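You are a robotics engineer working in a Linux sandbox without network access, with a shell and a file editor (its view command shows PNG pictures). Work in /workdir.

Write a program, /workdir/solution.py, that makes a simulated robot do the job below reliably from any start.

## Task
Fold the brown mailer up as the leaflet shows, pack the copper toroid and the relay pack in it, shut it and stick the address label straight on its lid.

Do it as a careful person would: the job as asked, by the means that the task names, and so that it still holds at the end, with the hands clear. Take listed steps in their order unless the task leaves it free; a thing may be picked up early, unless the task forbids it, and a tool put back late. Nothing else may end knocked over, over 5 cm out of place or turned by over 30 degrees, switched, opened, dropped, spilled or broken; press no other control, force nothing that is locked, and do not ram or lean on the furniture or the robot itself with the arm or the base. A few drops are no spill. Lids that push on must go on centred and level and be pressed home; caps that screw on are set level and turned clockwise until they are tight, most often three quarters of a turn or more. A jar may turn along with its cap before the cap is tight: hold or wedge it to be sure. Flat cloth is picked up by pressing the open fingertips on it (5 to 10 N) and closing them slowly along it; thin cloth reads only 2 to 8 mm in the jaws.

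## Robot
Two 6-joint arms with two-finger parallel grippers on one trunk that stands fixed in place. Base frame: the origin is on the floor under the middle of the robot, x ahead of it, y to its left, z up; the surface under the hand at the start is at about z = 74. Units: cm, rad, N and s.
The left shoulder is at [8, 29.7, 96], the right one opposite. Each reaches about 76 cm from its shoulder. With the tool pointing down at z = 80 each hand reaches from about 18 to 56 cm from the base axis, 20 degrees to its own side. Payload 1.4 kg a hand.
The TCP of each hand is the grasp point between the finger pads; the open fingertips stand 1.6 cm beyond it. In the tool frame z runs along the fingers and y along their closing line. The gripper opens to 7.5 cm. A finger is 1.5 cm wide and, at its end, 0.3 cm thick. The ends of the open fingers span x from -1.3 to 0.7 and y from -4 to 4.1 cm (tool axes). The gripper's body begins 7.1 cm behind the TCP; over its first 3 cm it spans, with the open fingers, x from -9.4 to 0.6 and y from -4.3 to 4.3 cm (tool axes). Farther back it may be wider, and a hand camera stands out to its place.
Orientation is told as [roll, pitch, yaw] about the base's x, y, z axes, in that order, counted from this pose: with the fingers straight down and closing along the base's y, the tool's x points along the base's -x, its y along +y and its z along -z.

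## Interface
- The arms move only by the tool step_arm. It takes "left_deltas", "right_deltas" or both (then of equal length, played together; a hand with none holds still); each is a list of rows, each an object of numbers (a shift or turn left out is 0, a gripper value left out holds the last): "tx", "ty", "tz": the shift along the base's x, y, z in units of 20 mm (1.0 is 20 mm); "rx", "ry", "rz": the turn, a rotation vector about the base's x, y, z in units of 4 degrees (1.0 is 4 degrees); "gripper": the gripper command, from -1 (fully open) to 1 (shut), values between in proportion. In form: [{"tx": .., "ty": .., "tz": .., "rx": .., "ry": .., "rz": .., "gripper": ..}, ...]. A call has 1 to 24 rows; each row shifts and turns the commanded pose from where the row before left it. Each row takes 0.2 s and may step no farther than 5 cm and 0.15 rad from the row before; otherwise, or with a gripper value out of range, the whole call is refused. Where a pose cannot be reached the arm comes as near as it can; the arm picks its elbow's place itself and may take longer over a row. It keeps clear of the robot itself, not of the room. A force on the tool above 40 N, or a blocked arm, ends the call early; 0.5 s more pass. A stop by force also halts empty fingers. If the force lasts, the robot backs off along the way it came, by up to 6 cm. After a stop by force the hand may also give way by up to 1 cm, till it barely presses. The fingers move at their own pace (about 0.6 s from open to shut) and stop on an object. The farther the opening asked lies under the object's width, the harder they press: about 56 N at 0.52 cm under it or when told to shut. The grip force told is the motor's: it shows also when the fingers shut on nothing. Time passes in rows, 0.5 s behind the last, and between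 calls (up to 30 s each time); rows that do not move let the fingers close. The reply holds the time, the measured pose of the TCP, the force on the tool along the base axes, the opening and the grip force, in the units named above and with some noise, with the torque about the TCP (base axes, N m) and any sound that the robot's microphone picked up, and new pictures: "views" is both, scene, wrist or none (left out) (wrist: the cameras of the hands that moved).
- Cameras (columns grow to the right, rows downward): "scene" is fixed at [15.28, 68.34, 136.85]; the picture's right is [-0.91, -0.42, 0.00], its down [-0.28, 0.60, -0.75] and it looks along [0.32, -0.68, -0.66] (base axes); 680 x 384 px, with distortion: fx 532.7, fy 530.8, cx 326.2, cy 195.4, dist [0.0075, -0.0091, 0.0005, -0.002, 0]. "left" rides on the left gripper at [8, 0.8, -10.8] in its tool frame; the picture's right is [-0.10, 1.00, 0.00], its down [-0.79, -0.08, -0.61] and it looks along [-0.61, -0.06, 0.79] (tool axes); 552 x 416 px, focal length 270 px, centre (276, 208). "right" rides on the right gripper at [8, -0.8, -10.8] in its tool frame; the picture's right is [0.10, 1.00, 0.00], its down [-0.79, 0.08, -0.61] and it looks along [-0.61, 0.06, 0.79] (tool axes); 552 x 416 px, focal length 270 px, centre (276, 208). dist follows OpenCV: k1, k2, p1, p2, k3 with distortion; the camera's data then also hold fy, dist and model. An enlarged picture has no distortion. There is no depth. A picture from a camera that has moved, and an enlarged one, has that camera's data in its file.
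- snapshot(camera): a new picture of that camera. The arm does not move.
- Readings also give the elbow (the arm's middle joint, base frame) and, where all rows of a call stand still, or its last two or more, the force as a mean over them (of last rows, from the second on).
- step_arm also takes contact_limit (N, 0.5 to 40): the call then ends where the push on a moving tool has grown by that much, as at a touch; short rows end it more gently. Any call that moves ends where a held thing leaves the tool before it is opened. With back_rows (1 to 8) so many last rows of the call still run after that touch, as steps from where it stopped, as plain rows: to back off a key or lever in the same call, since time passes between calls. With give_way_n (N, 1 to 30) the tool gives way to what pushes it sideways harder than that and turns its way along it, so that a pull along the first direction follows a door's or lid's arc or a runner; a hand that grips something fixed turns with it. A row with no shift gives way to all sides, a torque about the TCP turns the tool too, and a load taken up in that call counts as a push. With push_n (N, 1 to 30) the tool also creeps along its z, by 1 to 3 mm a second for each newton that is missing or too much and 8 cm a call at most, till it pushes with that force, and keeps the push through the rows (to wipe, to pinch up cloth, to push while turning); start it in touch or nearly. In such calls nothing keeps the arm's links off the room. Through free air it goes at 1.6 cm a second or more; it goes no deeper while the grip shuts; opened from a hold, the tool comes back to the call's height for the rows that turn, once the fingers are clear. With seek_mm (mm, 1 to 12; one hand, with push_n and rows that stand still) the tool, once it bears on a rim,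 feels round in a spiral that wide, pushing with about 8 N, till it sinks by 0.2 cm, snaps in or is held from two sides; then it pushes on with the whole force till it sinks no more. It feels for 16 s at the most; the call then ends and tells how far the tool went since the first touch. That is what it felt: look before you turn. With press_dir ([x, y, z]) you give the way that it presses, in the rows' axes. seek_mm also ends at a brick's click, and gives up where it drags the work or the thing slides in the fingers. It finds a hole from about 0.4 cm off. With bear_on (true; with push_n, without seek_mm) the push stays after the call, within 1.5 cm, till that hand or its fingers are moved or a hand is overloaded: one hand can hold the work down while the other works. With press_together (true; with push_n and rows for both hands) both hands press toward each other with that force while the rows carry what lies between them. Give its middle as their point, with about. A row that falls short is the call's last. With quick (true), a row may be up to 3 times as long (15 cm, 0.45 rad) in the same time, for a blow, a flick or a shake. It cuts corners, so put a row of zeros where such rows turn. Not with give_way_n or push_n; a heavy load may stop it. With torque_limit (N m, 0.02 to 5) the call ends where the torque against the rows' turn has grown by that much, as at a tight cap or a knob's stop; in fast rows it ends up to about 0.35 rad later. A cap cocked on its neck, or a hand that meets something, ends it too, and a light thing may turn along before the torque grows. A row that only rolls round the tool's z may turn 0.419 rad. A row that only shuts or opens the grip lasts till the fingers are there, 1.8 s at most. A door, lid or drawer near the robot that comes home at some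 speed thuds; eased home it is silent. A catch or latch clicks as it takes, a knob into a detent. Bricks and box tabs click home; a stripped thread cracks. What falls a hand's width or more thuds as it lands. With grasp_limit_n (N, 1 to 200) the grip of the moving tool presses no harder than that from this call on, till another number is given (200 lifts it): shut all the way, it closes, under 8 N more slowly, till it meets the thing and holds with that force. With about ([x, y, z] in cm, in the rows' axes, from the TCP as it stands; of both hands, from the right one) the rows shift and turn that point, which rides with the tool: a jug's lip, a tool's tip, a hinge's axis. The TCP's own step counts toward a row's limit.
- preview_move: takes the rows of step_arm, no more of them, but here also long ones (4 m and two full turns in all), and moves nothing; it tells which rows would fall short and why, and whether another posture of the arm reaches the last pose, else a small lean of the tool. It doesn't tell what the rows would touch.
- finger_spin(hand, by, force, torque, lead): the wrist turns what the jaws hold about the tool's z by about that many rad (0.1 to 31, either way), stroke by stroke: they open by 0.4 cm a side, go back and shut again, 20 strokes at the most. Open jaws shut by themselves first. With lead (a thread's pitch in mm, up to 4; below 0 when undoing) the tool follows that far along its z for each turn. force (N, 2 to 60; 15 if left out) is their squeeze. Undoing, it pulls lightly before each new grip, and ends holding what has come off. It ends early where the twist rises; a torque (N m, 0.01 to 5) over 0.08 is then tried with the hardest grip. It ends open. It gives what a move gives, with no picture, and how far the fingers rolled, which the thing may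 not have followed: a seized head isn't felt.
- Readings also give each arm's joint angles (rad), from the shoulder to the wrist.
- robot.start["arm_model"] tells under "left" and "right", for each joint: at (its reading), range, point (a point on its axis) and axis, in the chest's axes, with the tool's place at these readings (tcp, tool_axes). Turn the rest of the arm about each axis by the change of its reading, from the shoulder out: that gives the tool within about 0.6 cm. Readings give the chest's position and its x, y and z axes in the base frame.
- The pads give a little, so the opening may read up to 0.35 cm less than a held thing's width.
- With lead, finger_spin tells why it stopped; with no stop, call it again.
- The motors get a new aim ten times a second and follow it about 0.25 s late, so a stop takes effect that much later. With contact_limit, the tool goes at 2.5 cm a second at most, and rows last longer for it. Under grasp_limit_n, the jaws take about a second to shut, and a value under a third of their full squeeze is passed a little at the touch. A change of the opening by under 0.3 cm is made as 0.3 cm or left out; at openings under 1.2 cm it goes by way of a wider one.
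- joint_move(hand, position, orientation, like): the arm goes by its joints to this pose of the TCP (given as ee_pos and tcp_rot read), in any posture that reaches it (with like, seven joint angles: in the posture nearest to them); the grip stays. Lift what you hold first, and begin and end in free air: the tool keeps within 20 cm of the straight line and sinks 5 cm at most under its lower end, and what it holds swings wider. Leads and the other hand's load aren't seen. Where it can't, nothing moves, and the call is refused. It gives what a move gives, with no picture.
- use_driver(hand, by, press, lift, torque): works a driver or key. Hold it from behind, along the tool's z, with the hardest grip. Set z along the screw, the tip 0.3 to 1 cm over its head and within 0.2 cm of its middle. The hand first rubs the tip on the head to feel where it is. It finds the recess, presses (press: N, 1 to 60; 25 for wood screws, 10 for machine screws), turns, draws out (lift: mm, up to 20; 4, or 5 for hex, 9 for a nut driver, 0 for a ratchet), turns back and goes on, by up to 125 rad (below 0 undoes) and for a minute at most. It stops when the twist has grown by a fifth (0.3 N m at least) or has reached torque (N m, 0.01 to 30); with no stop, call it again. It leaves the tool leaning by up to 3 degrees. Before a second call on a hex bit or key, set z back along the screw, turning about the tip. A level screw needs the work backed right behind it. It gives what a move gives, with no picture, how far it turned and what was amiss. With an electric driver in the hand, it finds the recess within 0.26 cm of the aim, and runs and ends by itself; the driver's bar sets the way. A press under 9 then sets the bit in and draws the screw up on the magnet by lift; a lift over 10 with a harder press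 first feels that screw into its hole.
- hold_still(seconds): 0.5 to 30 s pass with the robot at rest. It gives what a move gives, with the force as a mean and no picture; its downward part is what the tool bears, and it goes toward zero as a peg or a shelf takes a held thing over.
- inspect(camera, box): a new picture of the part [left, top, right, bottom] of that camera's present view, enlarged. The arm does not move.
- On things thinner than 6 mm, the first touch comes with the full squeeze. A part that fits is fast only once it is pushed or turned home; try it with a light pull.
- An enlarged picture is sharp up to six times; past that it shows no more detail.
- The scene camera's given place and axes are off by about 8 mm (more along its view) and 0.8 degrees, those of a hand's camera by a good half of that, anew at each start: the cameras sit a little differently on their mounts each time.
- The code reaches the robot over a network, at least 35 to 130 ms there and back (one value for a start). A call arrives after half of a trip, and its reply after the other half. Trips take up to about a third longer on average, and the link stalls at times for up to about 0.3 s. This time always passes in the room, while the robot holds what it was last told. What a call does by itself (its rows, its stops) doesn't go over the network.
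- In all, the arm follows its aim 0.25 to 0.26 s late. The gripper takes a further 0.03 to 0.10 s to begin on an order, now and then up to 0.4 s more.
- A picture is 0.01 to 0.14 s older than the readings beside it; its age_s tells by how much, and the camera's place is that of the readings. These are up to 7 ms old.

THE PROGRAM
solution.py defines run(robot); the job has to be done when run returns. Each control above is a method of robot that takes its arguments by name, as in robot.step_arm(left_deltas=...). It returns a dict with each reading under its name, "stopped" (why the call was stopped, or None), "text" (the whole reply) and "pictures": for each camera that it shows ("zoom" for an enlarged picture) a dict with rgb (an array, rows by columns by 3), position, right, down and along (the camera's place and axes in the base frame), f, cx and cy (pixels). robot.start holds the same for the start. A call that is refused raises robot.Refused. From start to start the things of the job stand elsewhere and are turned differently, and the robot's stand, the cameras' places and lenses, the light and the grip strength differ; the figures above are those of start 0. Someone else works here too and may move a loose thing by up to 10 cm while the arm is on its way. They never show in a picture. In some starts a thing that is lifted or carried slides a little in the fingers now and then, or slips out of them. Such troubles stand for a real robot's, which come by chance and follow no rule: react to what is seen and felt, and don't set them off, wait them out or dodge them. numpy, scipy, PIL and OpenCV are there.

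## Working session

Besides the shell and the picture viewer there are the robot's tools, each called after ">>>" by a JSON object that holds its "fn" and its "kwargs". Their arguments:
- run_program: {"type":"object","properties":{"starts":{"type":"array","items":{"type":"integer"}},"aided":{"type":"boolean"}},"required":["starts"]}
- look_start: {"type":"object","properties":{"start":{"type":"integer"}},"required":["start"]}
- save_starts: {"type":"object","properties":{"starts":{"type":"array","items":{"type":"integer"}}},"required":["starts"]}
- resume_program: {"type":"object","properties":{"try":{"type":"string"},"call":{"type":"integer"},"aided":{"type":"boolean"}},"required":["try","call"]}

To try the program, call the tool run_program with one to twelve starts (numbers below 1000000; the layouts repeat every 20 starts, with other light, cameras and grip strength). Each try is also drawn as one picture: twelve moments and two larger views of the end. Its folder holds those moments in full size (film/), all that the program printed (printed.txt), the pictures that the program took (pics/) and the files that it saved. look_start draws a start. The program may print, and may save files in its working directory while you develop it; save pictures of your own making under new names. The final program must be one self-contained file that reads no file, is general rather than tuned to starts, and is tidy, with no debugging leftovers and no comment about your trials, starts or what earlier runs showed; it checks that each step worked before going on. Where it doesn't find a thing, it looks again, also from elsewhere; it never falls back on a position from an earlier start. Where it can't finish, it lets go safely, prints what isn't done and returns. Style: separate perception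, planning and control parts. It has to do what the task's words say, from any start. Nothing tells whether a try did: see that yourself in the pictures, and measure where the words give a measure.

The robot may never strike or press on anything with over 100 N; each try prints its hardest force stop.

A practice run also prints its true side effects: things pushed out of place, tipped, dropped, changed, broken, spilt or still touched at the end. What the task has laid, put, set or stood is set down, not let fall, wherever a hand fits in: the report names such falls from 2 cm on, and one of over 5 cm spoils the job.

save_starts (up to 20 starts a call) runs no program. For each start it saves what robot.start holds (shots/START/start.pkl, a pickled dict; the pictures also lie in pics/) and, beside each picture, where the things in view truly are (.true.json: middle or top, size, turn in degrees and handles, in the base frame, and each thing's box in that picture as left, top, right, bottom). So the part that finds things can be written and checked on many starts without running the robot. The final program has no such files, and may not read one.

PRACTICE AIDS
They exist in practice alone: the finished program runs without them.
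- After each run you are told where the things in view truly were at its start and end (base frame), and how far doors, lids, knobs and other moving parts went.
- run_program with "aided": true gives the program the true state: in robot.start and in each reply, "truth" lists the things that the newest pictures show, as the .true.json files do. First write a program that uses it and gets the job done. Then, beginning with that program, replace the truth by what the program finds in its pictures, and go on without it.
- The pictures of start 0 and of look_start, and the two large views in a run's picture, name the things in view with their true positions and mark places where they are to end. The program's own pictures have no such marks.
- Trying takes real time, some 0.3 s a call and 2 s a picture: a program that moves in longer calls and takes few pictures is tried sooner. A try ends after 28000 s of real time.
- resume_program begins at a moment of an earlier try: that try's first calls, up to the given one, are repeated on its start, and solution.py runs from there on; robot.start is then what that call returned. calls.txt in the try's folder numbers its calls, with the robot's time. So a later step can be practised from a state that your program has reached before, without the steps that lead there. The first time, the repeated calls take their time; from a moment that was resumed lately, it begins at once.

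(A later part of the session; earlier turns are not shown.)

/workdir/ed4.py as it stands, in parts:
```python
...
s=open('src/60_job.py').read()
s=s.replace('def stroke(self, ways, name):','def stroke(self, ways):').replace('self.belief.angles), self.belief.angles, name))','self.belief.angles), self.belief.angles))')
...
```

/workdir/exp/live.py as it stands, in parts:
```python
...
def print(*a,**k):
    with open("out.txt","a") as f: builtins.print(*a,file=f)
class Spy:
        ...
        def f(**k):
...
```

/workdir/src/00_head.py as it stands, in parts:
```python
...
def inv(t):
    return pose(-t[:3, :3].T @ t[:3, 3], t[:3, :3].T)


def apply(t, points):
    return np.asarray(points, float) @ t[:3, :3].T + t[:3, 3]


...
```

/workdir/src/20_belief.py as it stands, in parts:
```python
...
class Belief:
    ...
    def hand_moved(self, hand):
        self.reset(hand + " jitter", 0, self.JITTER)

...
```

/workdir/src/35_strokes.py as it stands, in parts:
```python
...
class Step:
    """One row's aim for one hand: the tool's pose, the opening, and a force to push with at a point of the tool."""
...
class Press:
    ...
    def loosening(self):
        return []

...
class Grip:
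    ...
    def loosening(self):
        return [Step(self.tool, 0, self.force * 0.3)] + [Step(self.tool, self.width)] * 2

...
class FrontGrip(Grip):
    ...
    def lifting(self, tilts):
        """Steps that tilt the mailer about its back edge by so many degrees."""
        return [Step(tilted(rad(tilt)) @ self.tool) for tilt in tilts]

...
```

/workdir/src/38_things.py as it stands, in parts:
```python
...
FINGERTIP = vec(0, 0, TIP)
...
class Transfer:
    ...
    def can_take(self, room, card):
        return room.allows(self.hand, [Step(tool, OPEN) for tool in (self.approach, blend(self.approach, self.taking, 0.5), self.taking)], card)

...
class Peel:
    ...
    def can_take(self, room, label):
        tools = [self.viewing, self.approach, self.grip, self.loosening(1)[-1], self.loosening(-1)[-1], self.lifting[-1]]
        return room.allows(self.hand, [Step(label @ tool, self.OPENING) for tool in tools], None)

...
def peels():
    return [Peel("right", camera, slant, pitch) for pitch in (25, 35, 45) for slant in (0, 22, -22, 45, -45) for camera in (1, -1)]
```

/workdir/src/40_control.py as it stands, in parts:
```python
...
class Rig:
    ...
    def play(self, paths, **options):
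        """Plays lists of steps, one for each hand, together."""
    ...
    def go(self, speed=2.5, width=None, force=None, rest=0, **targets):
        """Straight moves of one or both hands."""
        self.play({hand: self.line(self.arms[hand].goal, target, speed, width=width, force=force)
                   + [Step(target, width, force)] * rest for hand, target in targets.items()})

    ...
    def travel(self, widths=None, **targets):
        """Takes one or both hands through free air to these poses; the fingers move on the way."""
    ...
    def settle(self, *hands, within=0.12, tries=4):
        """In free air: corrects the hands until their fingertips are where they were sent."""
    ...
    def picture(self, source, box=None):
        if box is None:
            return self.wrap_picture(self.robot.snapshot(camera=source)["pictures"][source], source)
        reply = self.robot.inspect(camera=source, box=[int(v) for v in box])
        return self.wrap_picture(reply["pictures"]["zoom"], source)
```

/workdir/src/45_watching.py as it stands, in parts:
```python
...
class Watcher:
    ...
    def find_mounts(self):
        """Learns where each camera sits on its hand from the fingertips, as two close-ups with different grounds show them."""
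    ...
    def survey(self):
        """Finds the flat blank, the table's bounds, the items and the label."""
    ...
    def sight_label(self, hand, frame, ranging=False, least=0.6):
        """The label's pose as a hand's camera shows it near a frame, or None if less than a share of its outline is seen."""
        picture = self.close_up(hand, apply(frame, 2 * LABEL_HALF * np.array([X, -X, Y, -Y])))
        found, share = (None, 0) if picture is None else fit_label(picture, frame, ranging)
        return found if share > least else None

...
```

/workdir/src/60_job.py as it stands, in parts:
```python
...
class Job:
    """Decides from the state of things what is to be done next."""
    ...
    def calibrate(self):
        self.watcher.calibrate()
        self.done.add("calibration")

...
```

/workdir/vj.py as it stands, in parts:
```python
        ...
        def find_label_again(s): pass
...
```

View /workdir/v/a.jpg

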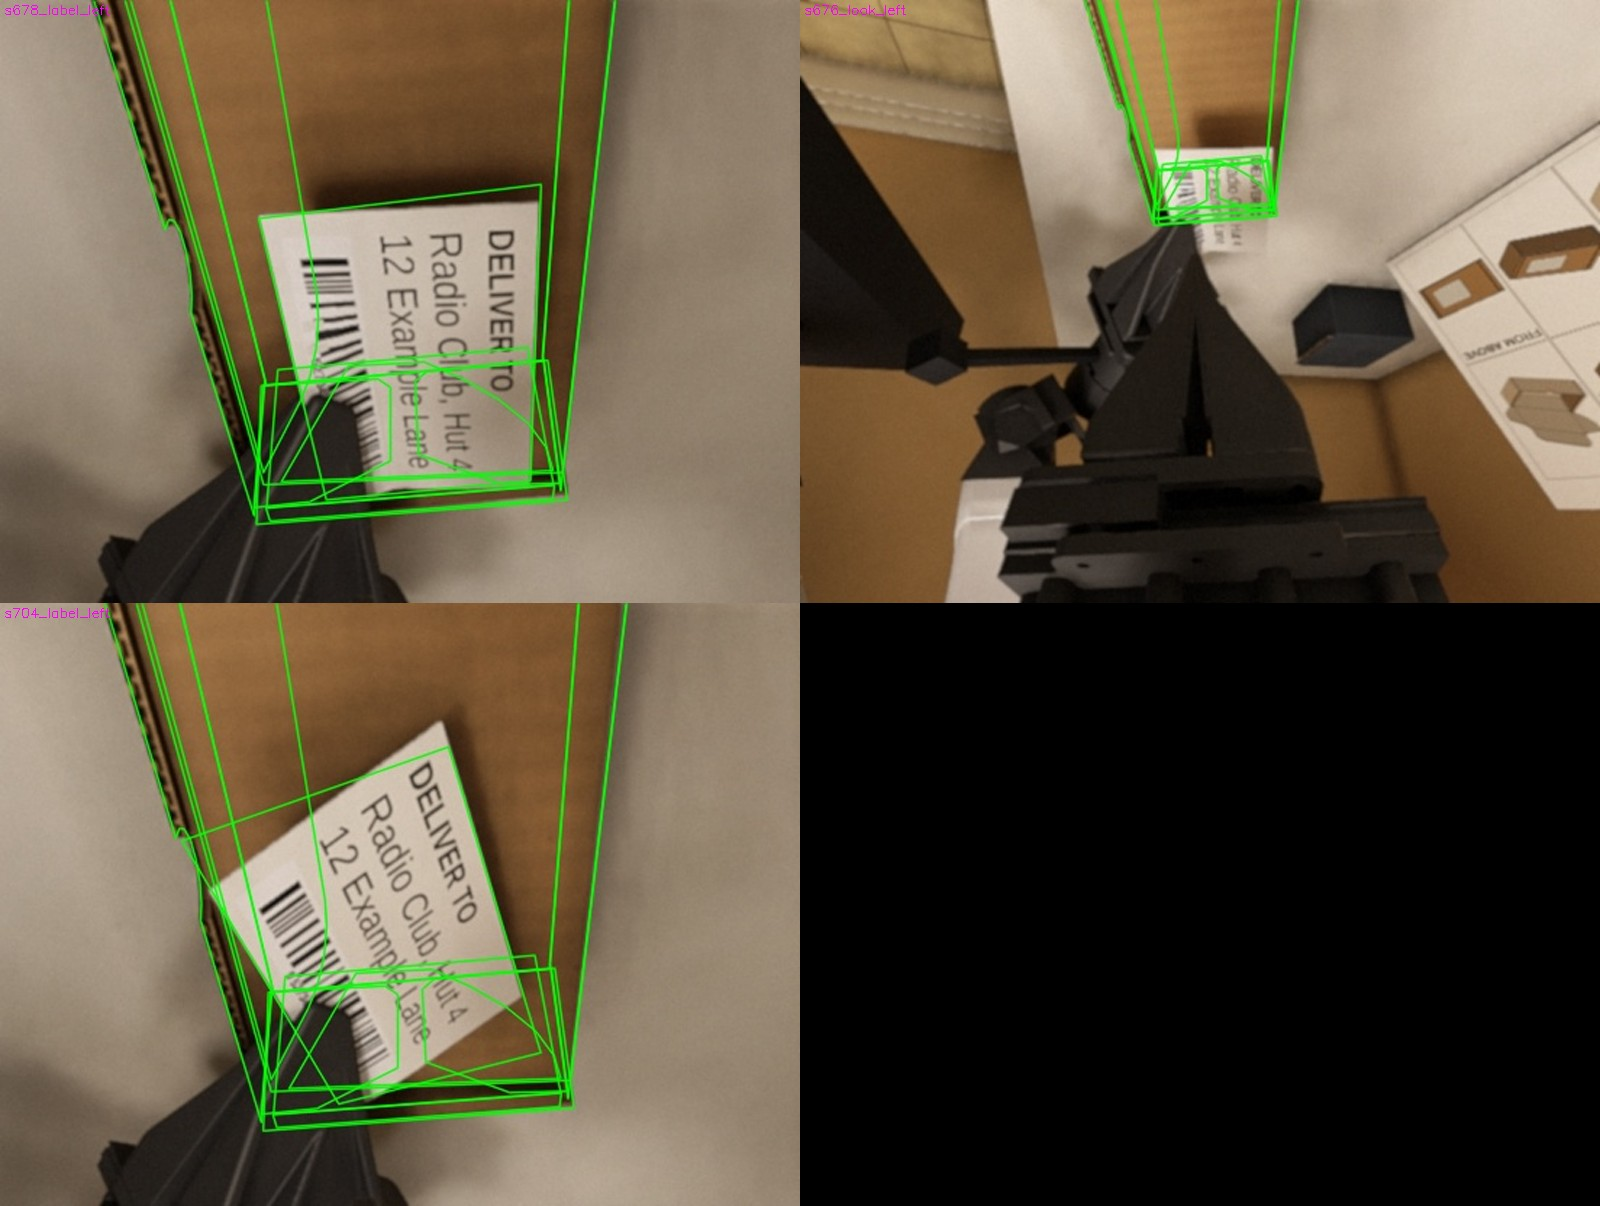

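```bash
cd /workdir && ls runs | grep -E "^(11[0-9]|12[5-8])_" | tr '\n' ' '; for r in 111 112 113 114 115; do echo "== $r"; cat runs/${r}_start14/printed.txt 2>/dev/null | cut -c1-210 | head -40; done; ls exp | tail -30 | tr '\n' ' '
```

```text
110_start14 111_start14 112_start14 113_start14 114_start14 115_start14 116_start14 117_start20 117_start21 117_start22 117_start27 117_start30 117_start31 117_start36 117_start38 118_start20 118_start21 118_start22 118_start24 118_start27 118_start29 118_start38 119_start25 119_start34 119_start37 125_start34 125_start37 126_start0 126_start1 126_start2 126_start3 126_start4 126_start5 127_start34 128_start40 128_start41 128_start43 128_start44 128_start45 128_start46 128_start47 128_start48 128_start49 128_start51 128_start52 128_start53 == 111
observer leeway 7.611642463961824
before [ 0.01 -4.42  1.26] 2.38 [3.7, 2.5, -4.9] {'name': 'address label', 'centre': [57.9, -29.0, 81.6], 'size': [8.0, 5.2, 0.0], 'yaw': -109.0, 'tilt': 0, 'foot_top_z': [81.5, 81.6]}
in [ 0.02 -1.63  0.07] 2.38 [-1.6, -1.8, -5.0] {'name': 'address label', 'centre': [57.9, -29.0, 81.6], 'size': [8.0, 5.2, 0.0], 'yaw': -109.0, 'tilt': 0, 'foot_top_z': [81.5, 81.6]}
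shut [-0.04 -1.59  0.16] 0.03 [-1.2, -2.4, 0.0] {'name': 'address label', 'centre': [57.9, -29.1, 81.9], 'size': [8.0, 5.2, 0.0], 'yaw': -109.0, 'tilt': 0, 'foot_top_z': [81.5, 82.3]}
up1 [ 0.03 -1.95  0.26] 0.03 [16.3, -0.8, -6.6] {'name': 'address label', 'centre': [57.7, -29.0, 81.9], 'size': [8.0, 5.2, 0.0], 'yaw': -109.0, 'tilt': 0, 'foot_top_z': [81.5, 82.4]}
up2 [ 0.23 -3.59  0.36] 0.03 [13.5, -2.7, -8.3] {'name': 'address label', 'centre': [56.0, -28.6, 82.0], 'size': [8.0, 5.2, 0.0], 'yaw': -108.0, 'tilt': 0, 'foot_top_z': [81.5, 82.5]}
up3 [ 0.36 -7.23  0.48] 0.03 [11.2, -2.5, -17.2] {'name': 'address label', 'centre': [52.5, -27.5, 82.0], 'size': [8.0, 5.2, 0.0], 'yaw': -108.0, 'tilt': 0, 'foot_top_z': [81.5, 82.5]}
CHECKPOINT peeled call 439
== 112
observer leeway 4.855526650541156
shut [-0.11 -1.68  0.21] 0.03 [-8.0, -1.1, 5.9] ([57.9, -29.1, 81.9], 0, [81.5, 82.3]) [63.3, -30.9, 77.7]
CHECKPOINT gripped call 428
p0 [-0.1  -1.52  0.5 ] 0.03 [1.2, 0.5, -5.1] ([57.9, -29.1, 82.2], 0, [81.5, 82.8]) [63.3, -30.9, 77.7]
p1 [-0.11 -1.25  0.84] 0.03 [-8.8, -1.0, -1.4] ([57.9, -29.2, 82.4], 0, [81.5, 83.2]) [63.3, -30.9, 77.7]
p2 [-0.1  -1.17  0.9 ] 0.03 [-12.6, -0.3, -1.8] ([57.9, -29.2, 82.4], 0, [81.5, 83.2]) [63.3, -30.9, 77.7]
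p3 [-0.08 -1.14  1.02] 0.03 [-10.7, 0.8, -3.0] ([57.9, -29.2, 82.4], 0, [81.5, 83.2]) [63.3, -30.9, 77.7]
p4 [-0.1  -1.08  1.17] 0.03 [-16.3, 0.3, -3.4] ([57.9, -29.2, 82.4], 0, [81.5, 83.2]) [63.3, -30.9, 77.7]
p5 [-0.05 -1.02  1.34] 0.03 [-14.0, 0.6, -3.1] ([57.9, -29.3, 82.4], 0, [81.5, 83.3]) [63.3, -30.9, 77.7]
p6 [-0.08 -0.56  2.53] 0.0 [-4.0, 1.4, -11.8] ([58.4, -29.2, 83.1], 4, [82.1, 84.1]) [63.6, -31.0, 78.1]
CHECKPOINT peeled call 442
== 113
observer leeway 3.9357569772520065
0 [-0.1  -1.67  0.18] 0.03 [-7.9, -2.2, 5.1] ([57.9, -29.1, 81.9], 0, [81.5, 82.3]) [63.3, -30.9, 77.7]
out [-0.08 -1.85  0.05] 0.03 [12.6, -1.6, -7.2] ([57.9, -29.1, 81.8], 0, [81.5, 82.0]) [63.3, -30.9, 77.7]
down [-0.11 -1.84 -0.11] 0.03 [-1.8, -4.0, 7.2] ([57.9, -29.0, 81.7], 0, [81.5, 81.9]) [63.3, -30.9, 77.7]
side [ 2.18 -1.91  0.84] 0.03 [4.0, 1.1, -5.4] ([57.1, -30.9, 82.5], 4, [81.9, 83.2]) [63.3, -30.9, 77.7]
   [439] right hand out of reach, approached as far as the arm can: row 15 (row 15: the arm would meet the other arm; short by 0.7 cm and 0.017 rad)
Traceback (most recent call last):
  File "solution.py", line 2008, in run
    rig.go(speed=.5,right=at(-1.5,1,50)); rig.go(speed=.5,right=at(-.5,3,66),rest=5); rep('up'); rig.robot.hold_still(seconds=15); rep('up15')
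    ~~~~~~^^^^^^^^^^^^^^^^^^^^^^^^^^^^^^
  File "solution.py", line 1462, in go
    self.play({hand: self.line(self.arms[hand].goal, target, speed, width=width, force=force)
    ~~~~~~~~~^^^^^^^^^^^^^^^^^^^^^^^^^^^^^^^^^^^^^^^^^^^^^^^^^^^^^^^^^^^^^^^^^^^^^^^^^^^^^^^^
  File "solution.py", line 1451, in play
    played = self.send({hand: self.arms[hand].rows([path[min(i, len(path) - 1)] for i in part])
  File "solution.py", line 1434, in send
    raise Trouble("a move fell short")
<run_path>.Trouble: a move fell short
== 114
u0.6 [-0.01 -1.67  0.19] 0.03 [6.5, 3.6, -5.3] [-0.17, 0.08, -0.5] ([57.9, -29.1, 81.9], -109.0, 0, [81.5, 82.3]) [63.3, -30.9, 77.7] -109.0
u1.2 [ 0.04 -1.64  0.22] 0.03 [7.0, 4.6, -6.1] [-0.19, 0.03, -0.44] ([57.9, -29.1, 81.9], -109.0, 0, [81.5, 82.3]) [63.3, -30.9, 77.7] -109.0
u1.8 [ 0.84 -1.56  0.14] 0.03 [5.3, 3.1, -5.7] [0.09, 0.07, 0.07] ([57.7, -29.9, 81.8], -110.0, 5, [81.3, 82.3]) [63.3, -30.9, 77.7] -109.0
away [ 2.13 -2.93  2.93] 0.03 [5.8, 0.7, -5.7] [0.01, -0.07, 0.1] ([56.0, -30.9, 84.7], -113.0, 5, [84.2, 85.1]) [63.3, -30.9, 77.7] -109.0
away [ 1.84 -7.03  4.94] 0.03 [4.5, 0.2, -4.4] [0.02, -0.05, 0.12] ([52.2, -29.3, 86.7], -112.0, 6, [86.2, 87.1]) [63.3, -30.9, 77.7] -109.0
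CHECKPOINT peeled call 438
== 115
[1.34 3.04 0.34]
observer leeway 4.883545429562384
over [-0.01 -1.88  3.94] 0.03 [0.8, 4.1, -4.0] ([38.6, -4.5, 83.9], -98.0, 3, [83.4, 84.4]) [39.1, -3.4, 79.5] 91.5
z1.5 [-0.15 -1.71  1.46] 0.03 [-1.5, 0.6, 3.8] ([38.8, -4.4, 81.4], -98.0, 3, [80.9, 81.9]) [39.1, -3.4, 79.5] 91.5
z0.8 [-0.04 -1.72  0.67] 0.03 [-1.9, -2.5, 3.5] ([38.7, -4.4, 80.6], -98.0, 3, [80.1, 81.1]) [39.1, -3.4, 79.5] 91.5
z0.4 [-0.23 -1.71  0.29] 0.03 [-2.5, -5.0, 3.1] ([38.8, -4.3, 80.2], -98.0, 3, [79.7, 80.7]) [39.2, -3.2, 79.7] 91.5
z0.1 [-0.53 -1.66  0.17] 0.03 [-1.3, -6.2, 4.7] ([38.9, -4.0, 80.1], -98.0, 3, [79.6, 80.6]) [39.3, -2.9, 79.6] 91.5
z-0.3 [-0.63 -1.58  0.1 ] 0.03 [-1.2, -3.9, 5.1] ([39.0, -4.0, 80.0], -99.0, 3, [79.5, 80.5]) [39.4, -2.8, 79.5] 91.5
CHECKPOINT laid call 454
open [-0.54 -1.55  0.54] 0.99 [0.3, 1.3, -4.6] ([38.8, -3.9, 80.1], -98.0, 3, [79.5, 80.6]) [39.2, -2.8, 79.5] 91.5
back [ 0.1  -2.03  0.54] 0.99 [4.0, 2.7, -5.0] ([38.3, -4.5, 80.1], -99.0, 3, [79.6, 80.6]) [38.7, -3.4, 79.5] 91.5
back [ 0.2  -3.09  0.66] 0.99 [2.6, 2.7, -4.5] ([37.1, -4.5, 80.2], -101.0, 3, [79.6, 80.9]) [37.5, -3.4, 79.5] 91.5
back [ 0.17 -5.12  1.37] 0.99 [1.5, -2.3, -5.2] ([34.9, -4.5, 81.0], -110.0, 3, [80.1, 81.9]) [35.5, -3.4, 80.1] 91.5
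CHECKPOINT left call 462
e52.py e53.py e54.py e55.py e56.py e57.py e58.py e59.py e6.py e60.py e61.py e62.py e63.py e64.py e65.py e66.py e7.py e8.py e9.py f1.py f2.py g1.py g2.py g3.py live.py p1.py p2.py r1.py skills.py wp.py 
```

```bash
cd /workdir && sed -n '1,/def sight_label/p' src/45_watching.py; sed -n '/^def fit_label/,/^def [a-z_]*(/p' src/2*.py | head -60; cat exp/p2.py; cat build.py
```

```text
# ---------------------------------------------------------------- control: looking

ITEMS = (RELAY, TOROID)


class Watcher:
    """Takes the cameras to where they are needed, and keeps track of where things are."""

    def __init__(self, rig):
        self.rig, self.belief, self.room, self.arms = rig, rig.belief, rig.room, rig.arms
        self.scene = Picture(rig.robot.start["pictures"]["scene"], "scene")
        self.places, self.label, self.locked = {}, None, set()

    @property
    def table(self):
        return self.room.things["table"]

    def note_item(self, item, frame):
        self.places[item], self.room.things[item.name] = frame, item.block(frame)

    def forget_item(self, item):
        self.places.pop(item, None)
        self.room.things.pop(item.name, None)

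    def note_label(self, frame):
        self.label, self.room.things["feeder"] = frame, feeder_block(frame)

    def pictures(self, *hands):
        for hand in hands:
            self.belief.hand_moved(hand)
        return [self.rig.picture(hand) for hand in hands]

    def close_up(self, source, points):
        """An enlarged picture of the part of a camera's view that holds these points, or None if they are outside it."""
        view = self.scene if source == "scene" else self.rig.wrap_picture(self.rig.robot.start["pictures"][source], source)
        self.belief.place_camera(view)
        pixels = view.project(points)
        half = view.size / 2 * np.clip((np.ptp(pixels, axis=0) / view.size).max(), 0.17, 1)
        middle = (pixels.min(0) + pixels.max(0)) / 2
        if np.any(np.abs(middle - view.size / 2) > view.size / 2):
            return None
        middle = np.clip(middle, half, view.size - half)
        return self.rig.picture(source, np.r_[middle - half, middle + half])

    def tour(self, shift):
        """Pictures of the whole table from both hands."""
        pictures = []
        for poses in survey_poses(shift):
            self.rig.travel(dict.fromkeys(HANDS, 0), **poses)
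            pictures += self.pictures(*HANDS)
        return pictures

    def on_table(self, point):
        return self.table.edge < point[0] < 80 and abs(point[1]) < 55

    def find_mounts(self):
        """Learns where each camera sits on its hand from the fingertips, as two close-ups with different grounds show them."""
        seen = {hand: [] for hand in HANDS}
        for poses in itertools.chain(survey_poses(4), survey_poses(0), [{hand: rest_pose(hand) for hand in HANDS}]):
            self.rig.travel(dict.fromkeys(seen, OPEN), **poses)
            for hand in list(seen):
                arm = self.arms[hand]
                mount = find_fingertips(self.rig.picture(hand, [156, 115, 396, 245]), arm.mount) if arm.opening > OPEN - 0.1 else None
                if mount is not None and any(gap(mount, other)[0] < 0.12 for other in seen[hand]):
                    arm.mount = mount
                    del seen[hand]
                elif mount is not None:
                    seen[hand].append(mount)
            if not seen:
                break

    def survey(self):
        """Finds the flat blank, the table's bounds, the items and the label."""
        for shift in (0, 4, 2, 6):
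            self.belief.forget()
            self.room.things.clear()
            seen = self.tour(shift)
            pictures = [self.rig.picture("scene")] + seen
            if not fit_blank(self.belief, pictures):
                continue
            self.room.things["table"] = Table(seen, self.belief.box)
            label, frames = find_label(seen, self.table.edge), [item.find(pictures, self.on_table) for item in ITEMS]
            if any(frame is None for frame in frames + [label]) or out_of_place(self.belief, seen, self.table):
                continue
            self.note_label(label)
            for item, frame in zip(ITEMS, frames):
                self.note_item(item, frame)
            self.table.clear(np.min([thing.distance(TABLE_GRID) for thing in self.room.without("table").things.values()], 0) < 3)
            return
        raise Trouble("the things of the job were not all found")

    def calibrate(self):
        """Learns the arms' errors from varied views of the flat blank."""
        middle = np.clip(self.belief.box[:3, 3], [34, -8, TABLE_Z], [42, 8, TABLE_Z])
        for hand in HANDS:
            for tool in calibration_poses(self.room, hand, middle):
                self.visit(hand, tool)
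                self.look(hand)

    def look(self, *hands):
        """Refines the mailer's pose from where these hands are."""
        pictures, before = self.pictures(*hands), self.belief.copy()
        fit_mailer(self.belief, pictures)
        if out_of_place(self.belief, pictures, self.table):
            self.belief.take_over(before)
            raise Trouble("the mailer is not where it was")

    def overview(self):
        """Pictures of the whole mailer: from both hands, and from the scene camera if it has it in view."""
        self.rig.travel(dict.fromkeys(HANDS, 0), **vantages(self.room, self.belief.box, self.belief.angles))
        points = apply(self.belief.box, mailer_points(self.belief.angles))
        scene = self.close_up("scene", np.vstack([points + 5 * way for way in (X, -X, Y, -Y, Z)]))
        return self.pictures(*HANDS) + ([] if scene is None else [scene])

    def observe(self, hinges=()):
        """Measures the mailer anew, when these of its hinges may have come to any angle."""
        free = [name for name in HINGES if name not in self.locked]
        self.belief.loosen([self.belief.hinge(name) for name in free], rad(1.5))
        self.belief.nudged(0.15, 0.7)
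        pictures, before = self.overview(), self.belief.copy()
        reassess(self.belief, pictures, [name for name in free if name in hinges], self.table)
        flat = all(angle < rad(30) for angle in before.angles.values())
        for search in ([], free, free):
            if not out_of_place(self.belief, pictures[:2], self.table):
                break
            self.belief.take_over(before)
            self.belief.nudged(1, 4)
            if flat and search and (frame := find_blank(pictures := self.tour(0))) is not None:
                self.belief.put(frame, 2, 6)
            relocate(self.belief, pictures[:2])
            pictures = self.overview()
            reassess(self.belief, pictures, [name for name in free if name in hinges or name in search], self.table)
        if out_of_place(self.belief, pictures[:2], self.table):
            raise Trouble("the mailer was not found again")
        for item, place in list(self.places.items()):
            frame = item.find(pictures, lambda point: np.linalg.norm(point - place[:3, 3]) < 13)
            if frame is not None and gap(frame, place)[0] > 2:
                self.note_item(item, frame)

    def sight_item(self, item, hand):
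        """Whether a hand's camera shows an item near its noted place; notes the new one."""
        place = self.places[item][:3, 3]
        frame = item.find(self.pictures(hand), lambda point: np.linalg.norm(point - place) < 13)
        if frame is not None:
            self.note_item(item, frame)
        return frame is not None

    def search_item(self, item):
        """Looks all over the table for an item."""
        self.forget_item(item)
        for shift in (0, 4):
            frame = item.find(self.tour(shift) + [self.rig.picture("scene")], self.on_table)
            if frame is not None:
                return self.note_item(item, frame)
        raise Trouble(f"the {item.name} was not found")

    def vantage(self, hand, frame, bearings, elevations, distances):
        """A pose from which a hand sees a frame's origin; the bearings count from its x."""
        card = apply(self.belief.box, mailer_points(self.belief.angles))
        return vantage(self.room, hand, frame[:3, 3], yaw_of(frame) + rad(np.array(bearings)), elevations, distances, card)

    def visit(self, hand, tool):
        self.rig.travel({hand: 0}, **{hand: tool, OTHER[hand]: rest_pose(OTHER[hand])})

    def over_lid(self, hand):
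        return self.vantage(hand, self.belief.box @ LABEL_PLACE, 90 - SIDES[hand] * vec(90, 105, 75, 120, 140), (50, 42, 58), (26, 30))

    def visit_any(self, vantage):
        """Takes the hand that has the more room for it to its vantage; returns that hand."""
        tools = {hand: vantage(hand) for hand in HANDS}
        hand = max(HANDS, key=lambda hand: min(1.4, self.room.leeway(hand, self.room.postures(hand, tools[hand], OPEN))))
        self.visit(hand, tools[hand])
        return hand

    def contents(self):
        """The items that are seen to lie in the open mailer."""
        hand = self.visit_any(lambda hand: self.vantage(hand, self.belief.box, SIDES[hand] * vec(20, 0, 40, 60, 90) - 90, (72, 66, 60), (30, 27)))
        picture, = self.pictures(hand)
        return [item for item in ITEMS if item.lies_in(picture, self.belief.box)]

    def label_on_lid(self):
        hand = self.visit_any(self.over_lid)
        self.look(hand)
        label = self.sight_label(hand, self.belief.box @ LABEL_PLACE)
        if label is None:
            raise Trouble("the label is not on the lid")
        return label

    def sight_label(self, hand, frame, ranging=False, least=0.6):
def fit_label(picture, frame, ranging=False):
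    """Shifts and turns the label's pose within its plane, and if ranging along the line of sight, until its edges lie on
    steps from white to a darker ground; returns the pose and the share of its outline that does."""
    sight = frame[:3, 3] - picture.pose[:3, 3]
    image = np.log(white_paper(picture, np.linalg.norm(sight)))
    image[own_gripper(picture)] = np.nan
    sides = [(sign * out * LABEL_HALF + share * along * LABEL_HALF, sign * out) for out, along in ((X, Y), (Y, X))
             for sign in (-1, 1) for share in np.linspace(-0.9, 0.9, int(5 * LABEL_HALF @ along))]
    points, outward = map(np.array, zip(*sides))
    moved = lambda state: pose(sight * state[3]) @ frame @ level(*state[:3], 0)

    def steps(state, apart):
        inner, outer = sample(image, picture.project(apply(moved(state), [points - apart * outward, points + apart * outward])), np.nan)
        return np.clip(np.nan_to_num(inner - outer), -0.5, 0.5)

    def score(state, apart):
        return sum(steps(state, apart * share).mean() for share in (0.35, 0.7, 1))

    state = np.zeros(4)
    for apart in (1.6, 0.8, 0.4, 0.2, 0.1, 0.05):
        ranges = (0, -1, 1) if ranging and apart < 0.5 else (0,)
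        moves = [np.array(move) * [1, 1, 0.25, 0.2] * apart / 3 for move in itertools.product(*[(0, -1, 1)] * 3, ranges)]
        for _ in range(8):
            move = max(moves, key=lambda move: score(state + move, apart))
            state = state + move
            if not move.any():
                break
    return moved(state), np.mean(steps(state, 0.25) > 0.2)


class Table:
    """The table's near edge, and as an obstacle whatever stands on its far half: all that was not seen to be bare."""

    FAR_HALF, STEEPNESS = 48, rad(68)

    def __init__(self, pictures, blank):
        self.bare = np.zeros(TABLE_GRID.shape[:2], bool)
        away = cKDTree(apply(blank, BLANK)).query(TABLE_GRID, distance_upper_bound=5)[0]
        for picture in pictures:
            colours = picture.colours
            shade = cv2.GaussianBlur(np.log(colours.light), (0, 0), 0.8)
            busy = cv2.morphologyEx(shade, cv2.MORPH_GRADIENT, disc(2)) > 0.075
            plain = cv2.morphologyEx(np.uint8(from_above(picture, colours.pale & ~busy) > 0.99), cv2.MORPH_OPEN, disc(3))
            labels = cv2.connectedComponents(plain, connectivity=4)[1]
            self.bare |= np.isin(labels, np.setdiff1d(labels[away < 3], 0))
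        nearest = np.where(self.bare & (away > 1), TABLE_GRID[..., 0], np.inf).min(0)[np.abs(TABLE_GRID[0, :, 1]) < 40]
        self.edge = np.percentile(nearest[np.isfinite(nearest)], 40)
        self.clear((away < 2) | (TABLE_GRID[..., 0] < self.FAR_HALF) | (np.abs(TABLE_GRID[..., 1]) > 50))

    def clear(self, cells):
        """Counts these cells as bare."""
        self.bare |= cells
        labels = cv2.connectedComponents(np.uint8(self.bare), connectivity=4)[1]
        taken = cv2.morphologyEx(np.uint8(labels != labels[0, 0]), cv2.MORPH_OPEN, disc(3))
        outside, inside = (cv2.distanceTransform(mask, cv2.DIST_L2, 5) for mask in (1 - taken, taken))
        self.away = np.minimum(outside - inside, 200) * CELL

    def shows_bare(self, points):
        """Whether the bare table would be seen at these points of its plane."""
        return (points[..., 0] > self.edge + 1.5) & (np.abs(points[..., 1]) < 48) & (self.distance(points) > 1)
PEEK|={'pressed','left','rolled','pinched','curled','tilted','under','handed'}
Job.MOST_TRIES=5
import sys,glob
parts=[open(f).read() for f in sorted(glob.glob('src/*.py'))]
parts+=[open(f).read() for f in sys.argv[1:]]
open('solution.py','w').write('\n\n'.join(p.strip('\n')+'\n' for p in parts))
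compile(open('solution.py').read(),'solution.py','exec')
```

```bash
cd /workdir && cat > exp/l1.py <<'EOF'
def lnote(job,tag,label,hand='right'):
    rig=job.rig; a=rig.arms[hand]; r=rig.reply
    p=rig.picture(hand,[176,100,376,250]); cv2.imwrite('z%03d_%s.jpg'%(rig.robot.n,tag),p.rgb[...,::-1])
    fr=rig.robot.fresh; t=fr.get('address label',{}); f=next((v for k,v in fr.items() if 'feeder' in k),{})
    print('  %s[%d] tip %s w %.2f f %s m %s'%(tag,rig.robot.n,apply(inv(label)@a.tool,FINGERTIP).round(2),a.opening,r[hand+'_wrist_force'],r[hand+'_moment']),'L',t.get('centre'),t.get('yaw'),t.get('tilt'),t.get('foot_top_z'),'F',f.get('centre'),f.get('yaw'),f.get('size') if tag=='open' else '')
def real_run(robot):
    job=Job(robot); w=job.watcher; rig=job.rig
    w.find_mounts(); w.survey(); w.calibrate(); w.find_label_again()
    plan=next((p for p in peels() if p.can_take(job.room,w.label)),None)
    if plan is None: return print('no peel')
    print('plan',plan.camera,plan.axes.round(2).tolist())
    hand=plan.hand; arm=rig.arms[hand]
    rig.travel({hand: plan.OPENING}, **{hand: w.label @ plan.viewing})
    rig.settle(hand, within=0.15, tries=2)
    job.belief.hand_moved(hand)
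    label = w.sight_label(hand, w.label, ranging=True)
    rig.go(speed=1.2, **{hand: label @ plan.approach}); rig.settle(hand); lnote(job,'approach',label)
    rig.go(speed=0.6, **{hand: label @ plan.grip}); lnote(job,'in',label)
    rig.settle(hand, within=0.15, tries=3); lnote(job,'open',label)
    for limit in (15, 200):
        with contextlib.suppress(Trouble):
            job.bench.play(label, dict(grasp_limit_n=limit), **{hand: [Step(plan.grip, 0)] * 5})
        lnote(job,'shut',label)
    for tool in plan.loosening(1)[1::2]:
        job.bench.play(label, **{hand: [Step(tool)]*2}); lnote(job,'side',label)
    job.bench.play(label, **{hand: [Step(tool) for tool in plan.lifting[:3]]}); lnote(job,'up',label)
EOF
python3 build.py exp/live.py exp/l1.py
```

```text
(no output)
```

>>> {"fn": "run_program", "kwargs": {"starts": [125,133,126,121,123,124,127,131,135,137], "aided": true}}

```text
start 125: the program ran to its end; ended at 89 s after 66 calls; force stops 0; side effects: order label is still touched; picture: runs/136_start125/film.png
truly, at the start (base frame, cm): brown mailer middle [42.9, 6.6, 74.1], turned -85.0 degrees; copper toroid middle [46.2, 35.8, 74.8], turned 150.0 degrees; brown mailer inside top [43.3, 6.7, 74.3], turned -85.0 degrees; relay pack middle [58.9, 34.9, 74.8], turned 101.0 degrees; address label middle [47.5, -33.1, 81.6], turned -98.0 degrees; brown mailer left wall top middle [41.5, 21.3, 74.1], turned to -0.0 degrees (shut 90.0, open 0.0); brown mailer left inner wall middle [41.2, 24.4, 74.1], turned to -0.0 degrees (shut 90.0, open 0.0); brown mailer left front ear middle [34.8, 16.3, 74.1], turned to -0.0 degrees (shut 90.0, open 0.0); brown mailer left outer wall middle [41.8, 18.2, 74.1], turned to -0.0 degrees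 (shut 90.0, open 0.0); brown mailer right front ear middle [36.8, -4.5, 74.1], turned to -0.0 degrees (shut 90.0, open 0.0); brown mailer left back ear middle [49.1, 17.7, 74.1], turned to 0.0 degrees (shut 90.0, open 0.0); brown mailer front wall middle [35.6, 5.9, 74.1], turned to 0.0 degrees (shut 90.0, open 0.0); brown mailer right outer wall middle [44.0, -5.0, 74.1], turned to -0.0 degrees (shut 90.0, open 0.0); brown mailer right wall top middle [44.3, -8.1, 74.1], turned to -0.0 degrees (shut 90.0, open 0.0); brown mailer right inner wall middle [44.6, -11.1, 74.1], turned to -0.0 degrees (shut 90.0, open 0.0); brown mailer back wall middle [50.3, 7.3, 74.1], turned to -0.0 degrees (shut 90.0, open 0.0)
truly, at the end (base frame, cm): brown mailer middle [42.9, 6.6, 74.1], turned -85.0 degrees; copper toroid middle [46.2, 35.8, 74.8], turned 150.0 degrees; brown mailer inside top [43.3, 6.7, 74.3], turned -85.0 degrees; relay pack middle [58.9, 34.9, 74.8], turned 101.0 degrees; address label middle [46.1, -32.8, 82.0], turned -98.0 degrees; label feeder middle [51.7, -33.6, 77.7], turned -98.0 degrees; brown mailer left inner wall middle [41.2, 24.4, 74.1], turned to -0.0 degrees (shut 90.0, open 0.0); brown mailer left wall top middle [41.5, 21.3, 74.1], turned to -0.0 degrees (shut 90.0, open 0.0); brown mailer right inner wall middle [44.6, -11.1, 74.1], turned to -0.0 degrees (shut 90.0, open 0.0); brown mailer left outer wall middle [41.8, 18.2, 74.1], turned to -0.0 degrees (shut 90.0, open 0.0); brown mailer left front ear middle [34.8, 16.3, 74.1], turned to -0.0 degrees (shut 90.0, open 0.0); brown mailer right wall top middle [44.3, -8.1, 74.1], turned to -0.0 degrees (shut 90.0, open 0.0); brown mailer left back ear middle [49.1, 17.7, 74.1], turned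 to 0.0 degrees (shut 90.0, open 0.0); brown mailer right outer wall middle [44.0, -5.0, 74.1], turned to -0.0 degrees (shut 90.0, open 0.0); brown mailer right front ear middle [36.8, -4.5, 74.1], turned to -0.0 degrees (shut 90.0, open 0.0); brown mailer front wall middle [35.6, 5.9, 74.1], turned to 0.0 degrees (shut 90.0, open 0.0)
truly, parts that move: brown mailer left wall top turns from 90 (shut) to 0 (open) degrees: -0 at the start, -0 to -0 on the way, -0 at the end; brown mailer left inner wall turns from 90 (shut) to 0 (open) degrees: -0 at the start, -0 to -0 on the way, -0 at the end; brown mailer left front ear turns from 90 (shut) to 0 (open) degrees: -0 at the start, -0 to -0 on the way, -0 at the end; brown mailer left outer wall turns from 90 (shut) to 0 (open) degrees: -0 at the start, -0 to -0 on the way, -0 at the end; brown mailer right front ear turns from 90 (shut) to 0 (open) degrees: -0 at the start, -0 to -0 on the way, -0 at the end; brown mailer left back ear turns from 90 (shut) to 0 (open) degrees: 0 at the start, 0 to 0 on the way, 0 at the end; brown mailer front wall turns from 90 (shut) to 0 (open) degrees: 0 at the start, 0 to 0 on the way, 0 at the end; brown mailer right outer wall turns from 90 (shut) to 0 (open) degrees: -0 at the start, -0 to -0 on the way, -0 at the end

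start 133: the program ran to its end; ended at 115 s after 80 calls; force stops 0; side effects: order label is still touched; picture: runs/136_start133/film.png
truly, at the start (base frame, cm): brown mailer middle [27.1, -6.3, 74.1], turned -87.0 degrees; copper toroid middle [36.2, 21.5, 74.8], turned -39.0 degrees; brown mailer inside top [27.5, -6.3, 74.3], turned -87.0 degrees; relay pack middle [49.9, 8.3, 74.8], turned 79.0 degrees; address label middle [43.1, -32.5, 81.6], turned -77.0 degrees; brown mailer right back ear middle [34.8, -16.5, 74.1], turned to 0.0 degrees (shut 90.0, open 0.0); brown mailer right inner wall middle [27.9, -24.2, 74.1], turned to -0.0 degrees (shut 90.0, open 0.0); brown mailer right wall top middle [27.8, -21.1, 74.1], turned to -0.0 degrees (shut 90.0, open 0.0); brown mailer right outer wall middle [27.6, -18.0, 74.1], turned to -0.0 degrees (shut 90.0, open 0.0); brown mailer right lid wing middle [42.0, -15.4, 74.1], turned to 0.0 degrees (shut 90.0, open 0.0); label feeder middle [48.6, -31.2, 77.7], turned -77.0 degrees; brown mailer left wall top middle [26.4, 8.4, 74.1], turned to -0.0 degrees (shut 90.0, open 0.0); brown mailer left outer wall middle [26.6, 5.3, 74.1], turned to -0.0 degrees (shut 90.0, open 0.0); brown mailer right front ear middle [20.4, -17.1, 74.1], turned to -0.0 degrees (shut 90.0, open 0.0); brown mailer left inner wall middle [26.3, 11.5, 74.1], turned to -0.0 degrees (shut 90.0, open 0.0); brown mailer back wall middle [34.5, -6.0, 74.1], turned to -0.0 degrees (shut 90.0, open 0.0)
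truly, at the end (base frame, cm): brown mailer middle [27.1, -6.3, 74.1], turned -87.0 degrees; copper toroid middle [36.2, 21.5, 74.8], turned -39.0 degrees; brown mailer inside top [27.5, -6.3, 74.3], turned -87.0 degrees; relay pack middle [49.9, 8.3, 74.8], turned 79.0 degrees; address label middle [41.3, -32.9, 82.0], turned -77.0 degrees; label feeder middle [46.9, -31.6, 77.7], turned -77.0 degrees; brown mailer right inner wall middle [27.9, -24.2, 74.1], turned to -0.0 degrees (shut 90.0, open 0.0); brown mailer right wall top middle [27.8, -21.1, 74.1], turned to -0.0 degrees (shut 90.0, open 0.0); brown mailer right back ear middle [34.8, -16.5, 74.1], turned to 0.0 degrees (shut 90.0, open 0.0); brown mailer right lid wing middle [42.0, -15.4, 74.1], turned to 0.0 degrees (shut 90.0, open 0.0); brown mailer right outer wall middle [27.6, -18.0, 74.1], turned to -0.0 degrees (shut 90.0, open 0.0); brown mailer right front ear middle [20.4, -17.1, 74.1], turned to -0.0 degrees (shut 90.0, open 0.0); brown mailer left inner wall middle [26.3, 11.5, 74.1], turned to -0.0 degrees (shut 90.0, open 0.0); brown mailer back wall middle [34.5, -6.0, 74.1], turned to -0.0 degrees (shut 90.0, open 0.0); brown mailer lid middle [41.6, -5.7, 74.1], turned to -0.0 degrees (shut 90.0, open 0.0); brown mailer left wall top middle [26.4, 8.4, 74.1], turned to -0.0 degrees (shut 90.0, open 0.0)
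truly, parts that move: brown mailer right back ear turns from 90 (shut) to 0 (open) degrees: 0 at the start, 0 to 0 on the way, 0 at the end; brown mailer right inner wall turns from 90 (shut) to 0 (open) degrees: -0 at the start, -0 to -0 on the way, -0 at the end; brown mailer right wall top turns from 90 (shut) to 0 (open) degrees: -0 at the start, -0 to -0 on the way, -0 at the end; brown mailer right outer wall turns from 90 (shut) to 0 (open) degrees: -0 at the start, -0 to -0 on the way, -0 at the end; brown mailer right lid wing turns from 90 (shut) to 0 (open) degrees: 0 at the start, 0 to 0 on the way, 0 at the end; brown mailer left wall top turns from 90 (shut) to 0 (open) degrees: -0 at the start, -0 to -0 on the way, -0 at the end; brown mailer left outer wall turns from 90 (shut) to 0 (open) degrees: -0 at the start, -0 to -0 on the way, -0 at the end; brown mailer right front ear turns from 90 (shut) to 0 (open) degrees: -0 at the start, -0 to -0 on the way, -0 at the end

start 126: the program ran to its end; ended at 84 s after 62 calls; force stops 0; side effects: order label is still touched; picture: runs/136_start126/film.png
truly, at the start (base frame, cm): brown mailer middle [40.5, -18.6, 74.1], turned -122.0 degrees; copper toroid middle [39.6, 15.6, 74.8], turned -147.0 degrees; brown mailer inside top [40.9, -18.8, 74.3], turned -122.0 degrees; relay pack middle [51.1, 12.3, 74.8], turned -7.0 degrees; address label middle [59.3, -41.1, 81.6], turned -88.0 degrees; brown mailer right front ear middle [28.9, -23.6, 74.1], turned to -0.0 degrees (shut 90.0, open 0.0); brown mailer right outer wall middle [34.3, -28.5, 74.1], turned to -0.0 degrees (shut 90.0, open 0.0); brown mailer right wall top middle [32.7, -31.1, 74.1], turned to -0.0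 degrees (shut 90.0, open 0.0); brown mailer right inner wall middle [31.1, -33.7, 74.1], turned to -0.0 degrees (shut 90.0, open 0.0); brown mailer front wall middle [34.3, -14.7, 74.1], turned to 0.0 degrees (shut 90.0, open 0.0); brown mailer right back ear middle [41.1, -31.3, 74.1], turned to 0.0 degrees (shut 90.0, open 0.0); brown mailer back wall middle [46.8, -22.5, 74.1], turned to -0.0 degrees (shut 90.0, open 0.0); brown mailer right lid wing middle [47.7, -34.6, 74.1], turned to 0.0 degrees (shut 90.0, open 0.0); brown mailer left front ear middle [40.0, -5.9, 74.1], turned to -0.0 degrees (shut 90.0, open 0.0); brown mailer lid middle [52.9, -26.4, 74.1], turned to -0.0 degrees (shut 90.0, open 0.0); brown mailer left outer wall middle [46.7, -8.7, 74.1], turned to -0.0 degrees (shut 90.0, open 0.0)
truly, at the end (base frame, cm): brown mailer middle [40.5, -18.6, 74.1], turned -122.0 degrees; brown mailer inside top [40.9, -18.8, 74.3], turned -122.0 degrees; address label middle [57.8, -41.1, 83.4], turned -90.0 degrees; label feeder middle [65.0, -40.8, 77.7], turned -88.0 degrees; brown mailer right lid wing middle [47.7, -34.6, 74.1], turned to 0.0 degrees (shut 90.0, open 0.0); brown mailer tuck flap middle [58.6, -30.0, 74.1], turned to -0.0 degrees (shut 90.0, open 0.0); brown mailer lid middle [52.9, -26.4, 74.1], turned to -0.0 degrees (shut 90.0, open 0.0); brown mailer right back ear middle [41.1, -31.3, 74.1], turned to 0.0 degrees (shut 90.0, open 0.0); brown mailer back wall middle [46.8, -22.5, 74.1], turned to -0.0 degrees (shut 90.0, open 0.0); brown mailer left lid wing middle [58.0, -18.1, 74.1], turned to 0.0 degrees (shut 90.0, open 0.0); brown mailer right outer wall middle [34.3, -28.5, 74.1], turned to -0.0 degrees (shut 90.0, open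 0.0); brown mailer right wall top middle [32.7, -31.1, 74.1], turned to -0.0 degrees (shut 90.0, open 0.0); brown mailer right inner wall middle [31.1, -33.7, 74.1], turned to -0.0 degrees (shut 90.0, open 0.0); brown mailer left back ear middle [52.2, -13.6, 74.1], turned to 0.0 degrees (shut 90.0, open 0.0); brown mailer right front ear middle [28.9, -23.6, 74.1], turned to -0.0 degrees (shut 90.0, open 0.0); brown mailer left outer wall middle [46.7, -8.7, 74.1], turned to -0.0 degrees (shut 90.0, open 0.0)
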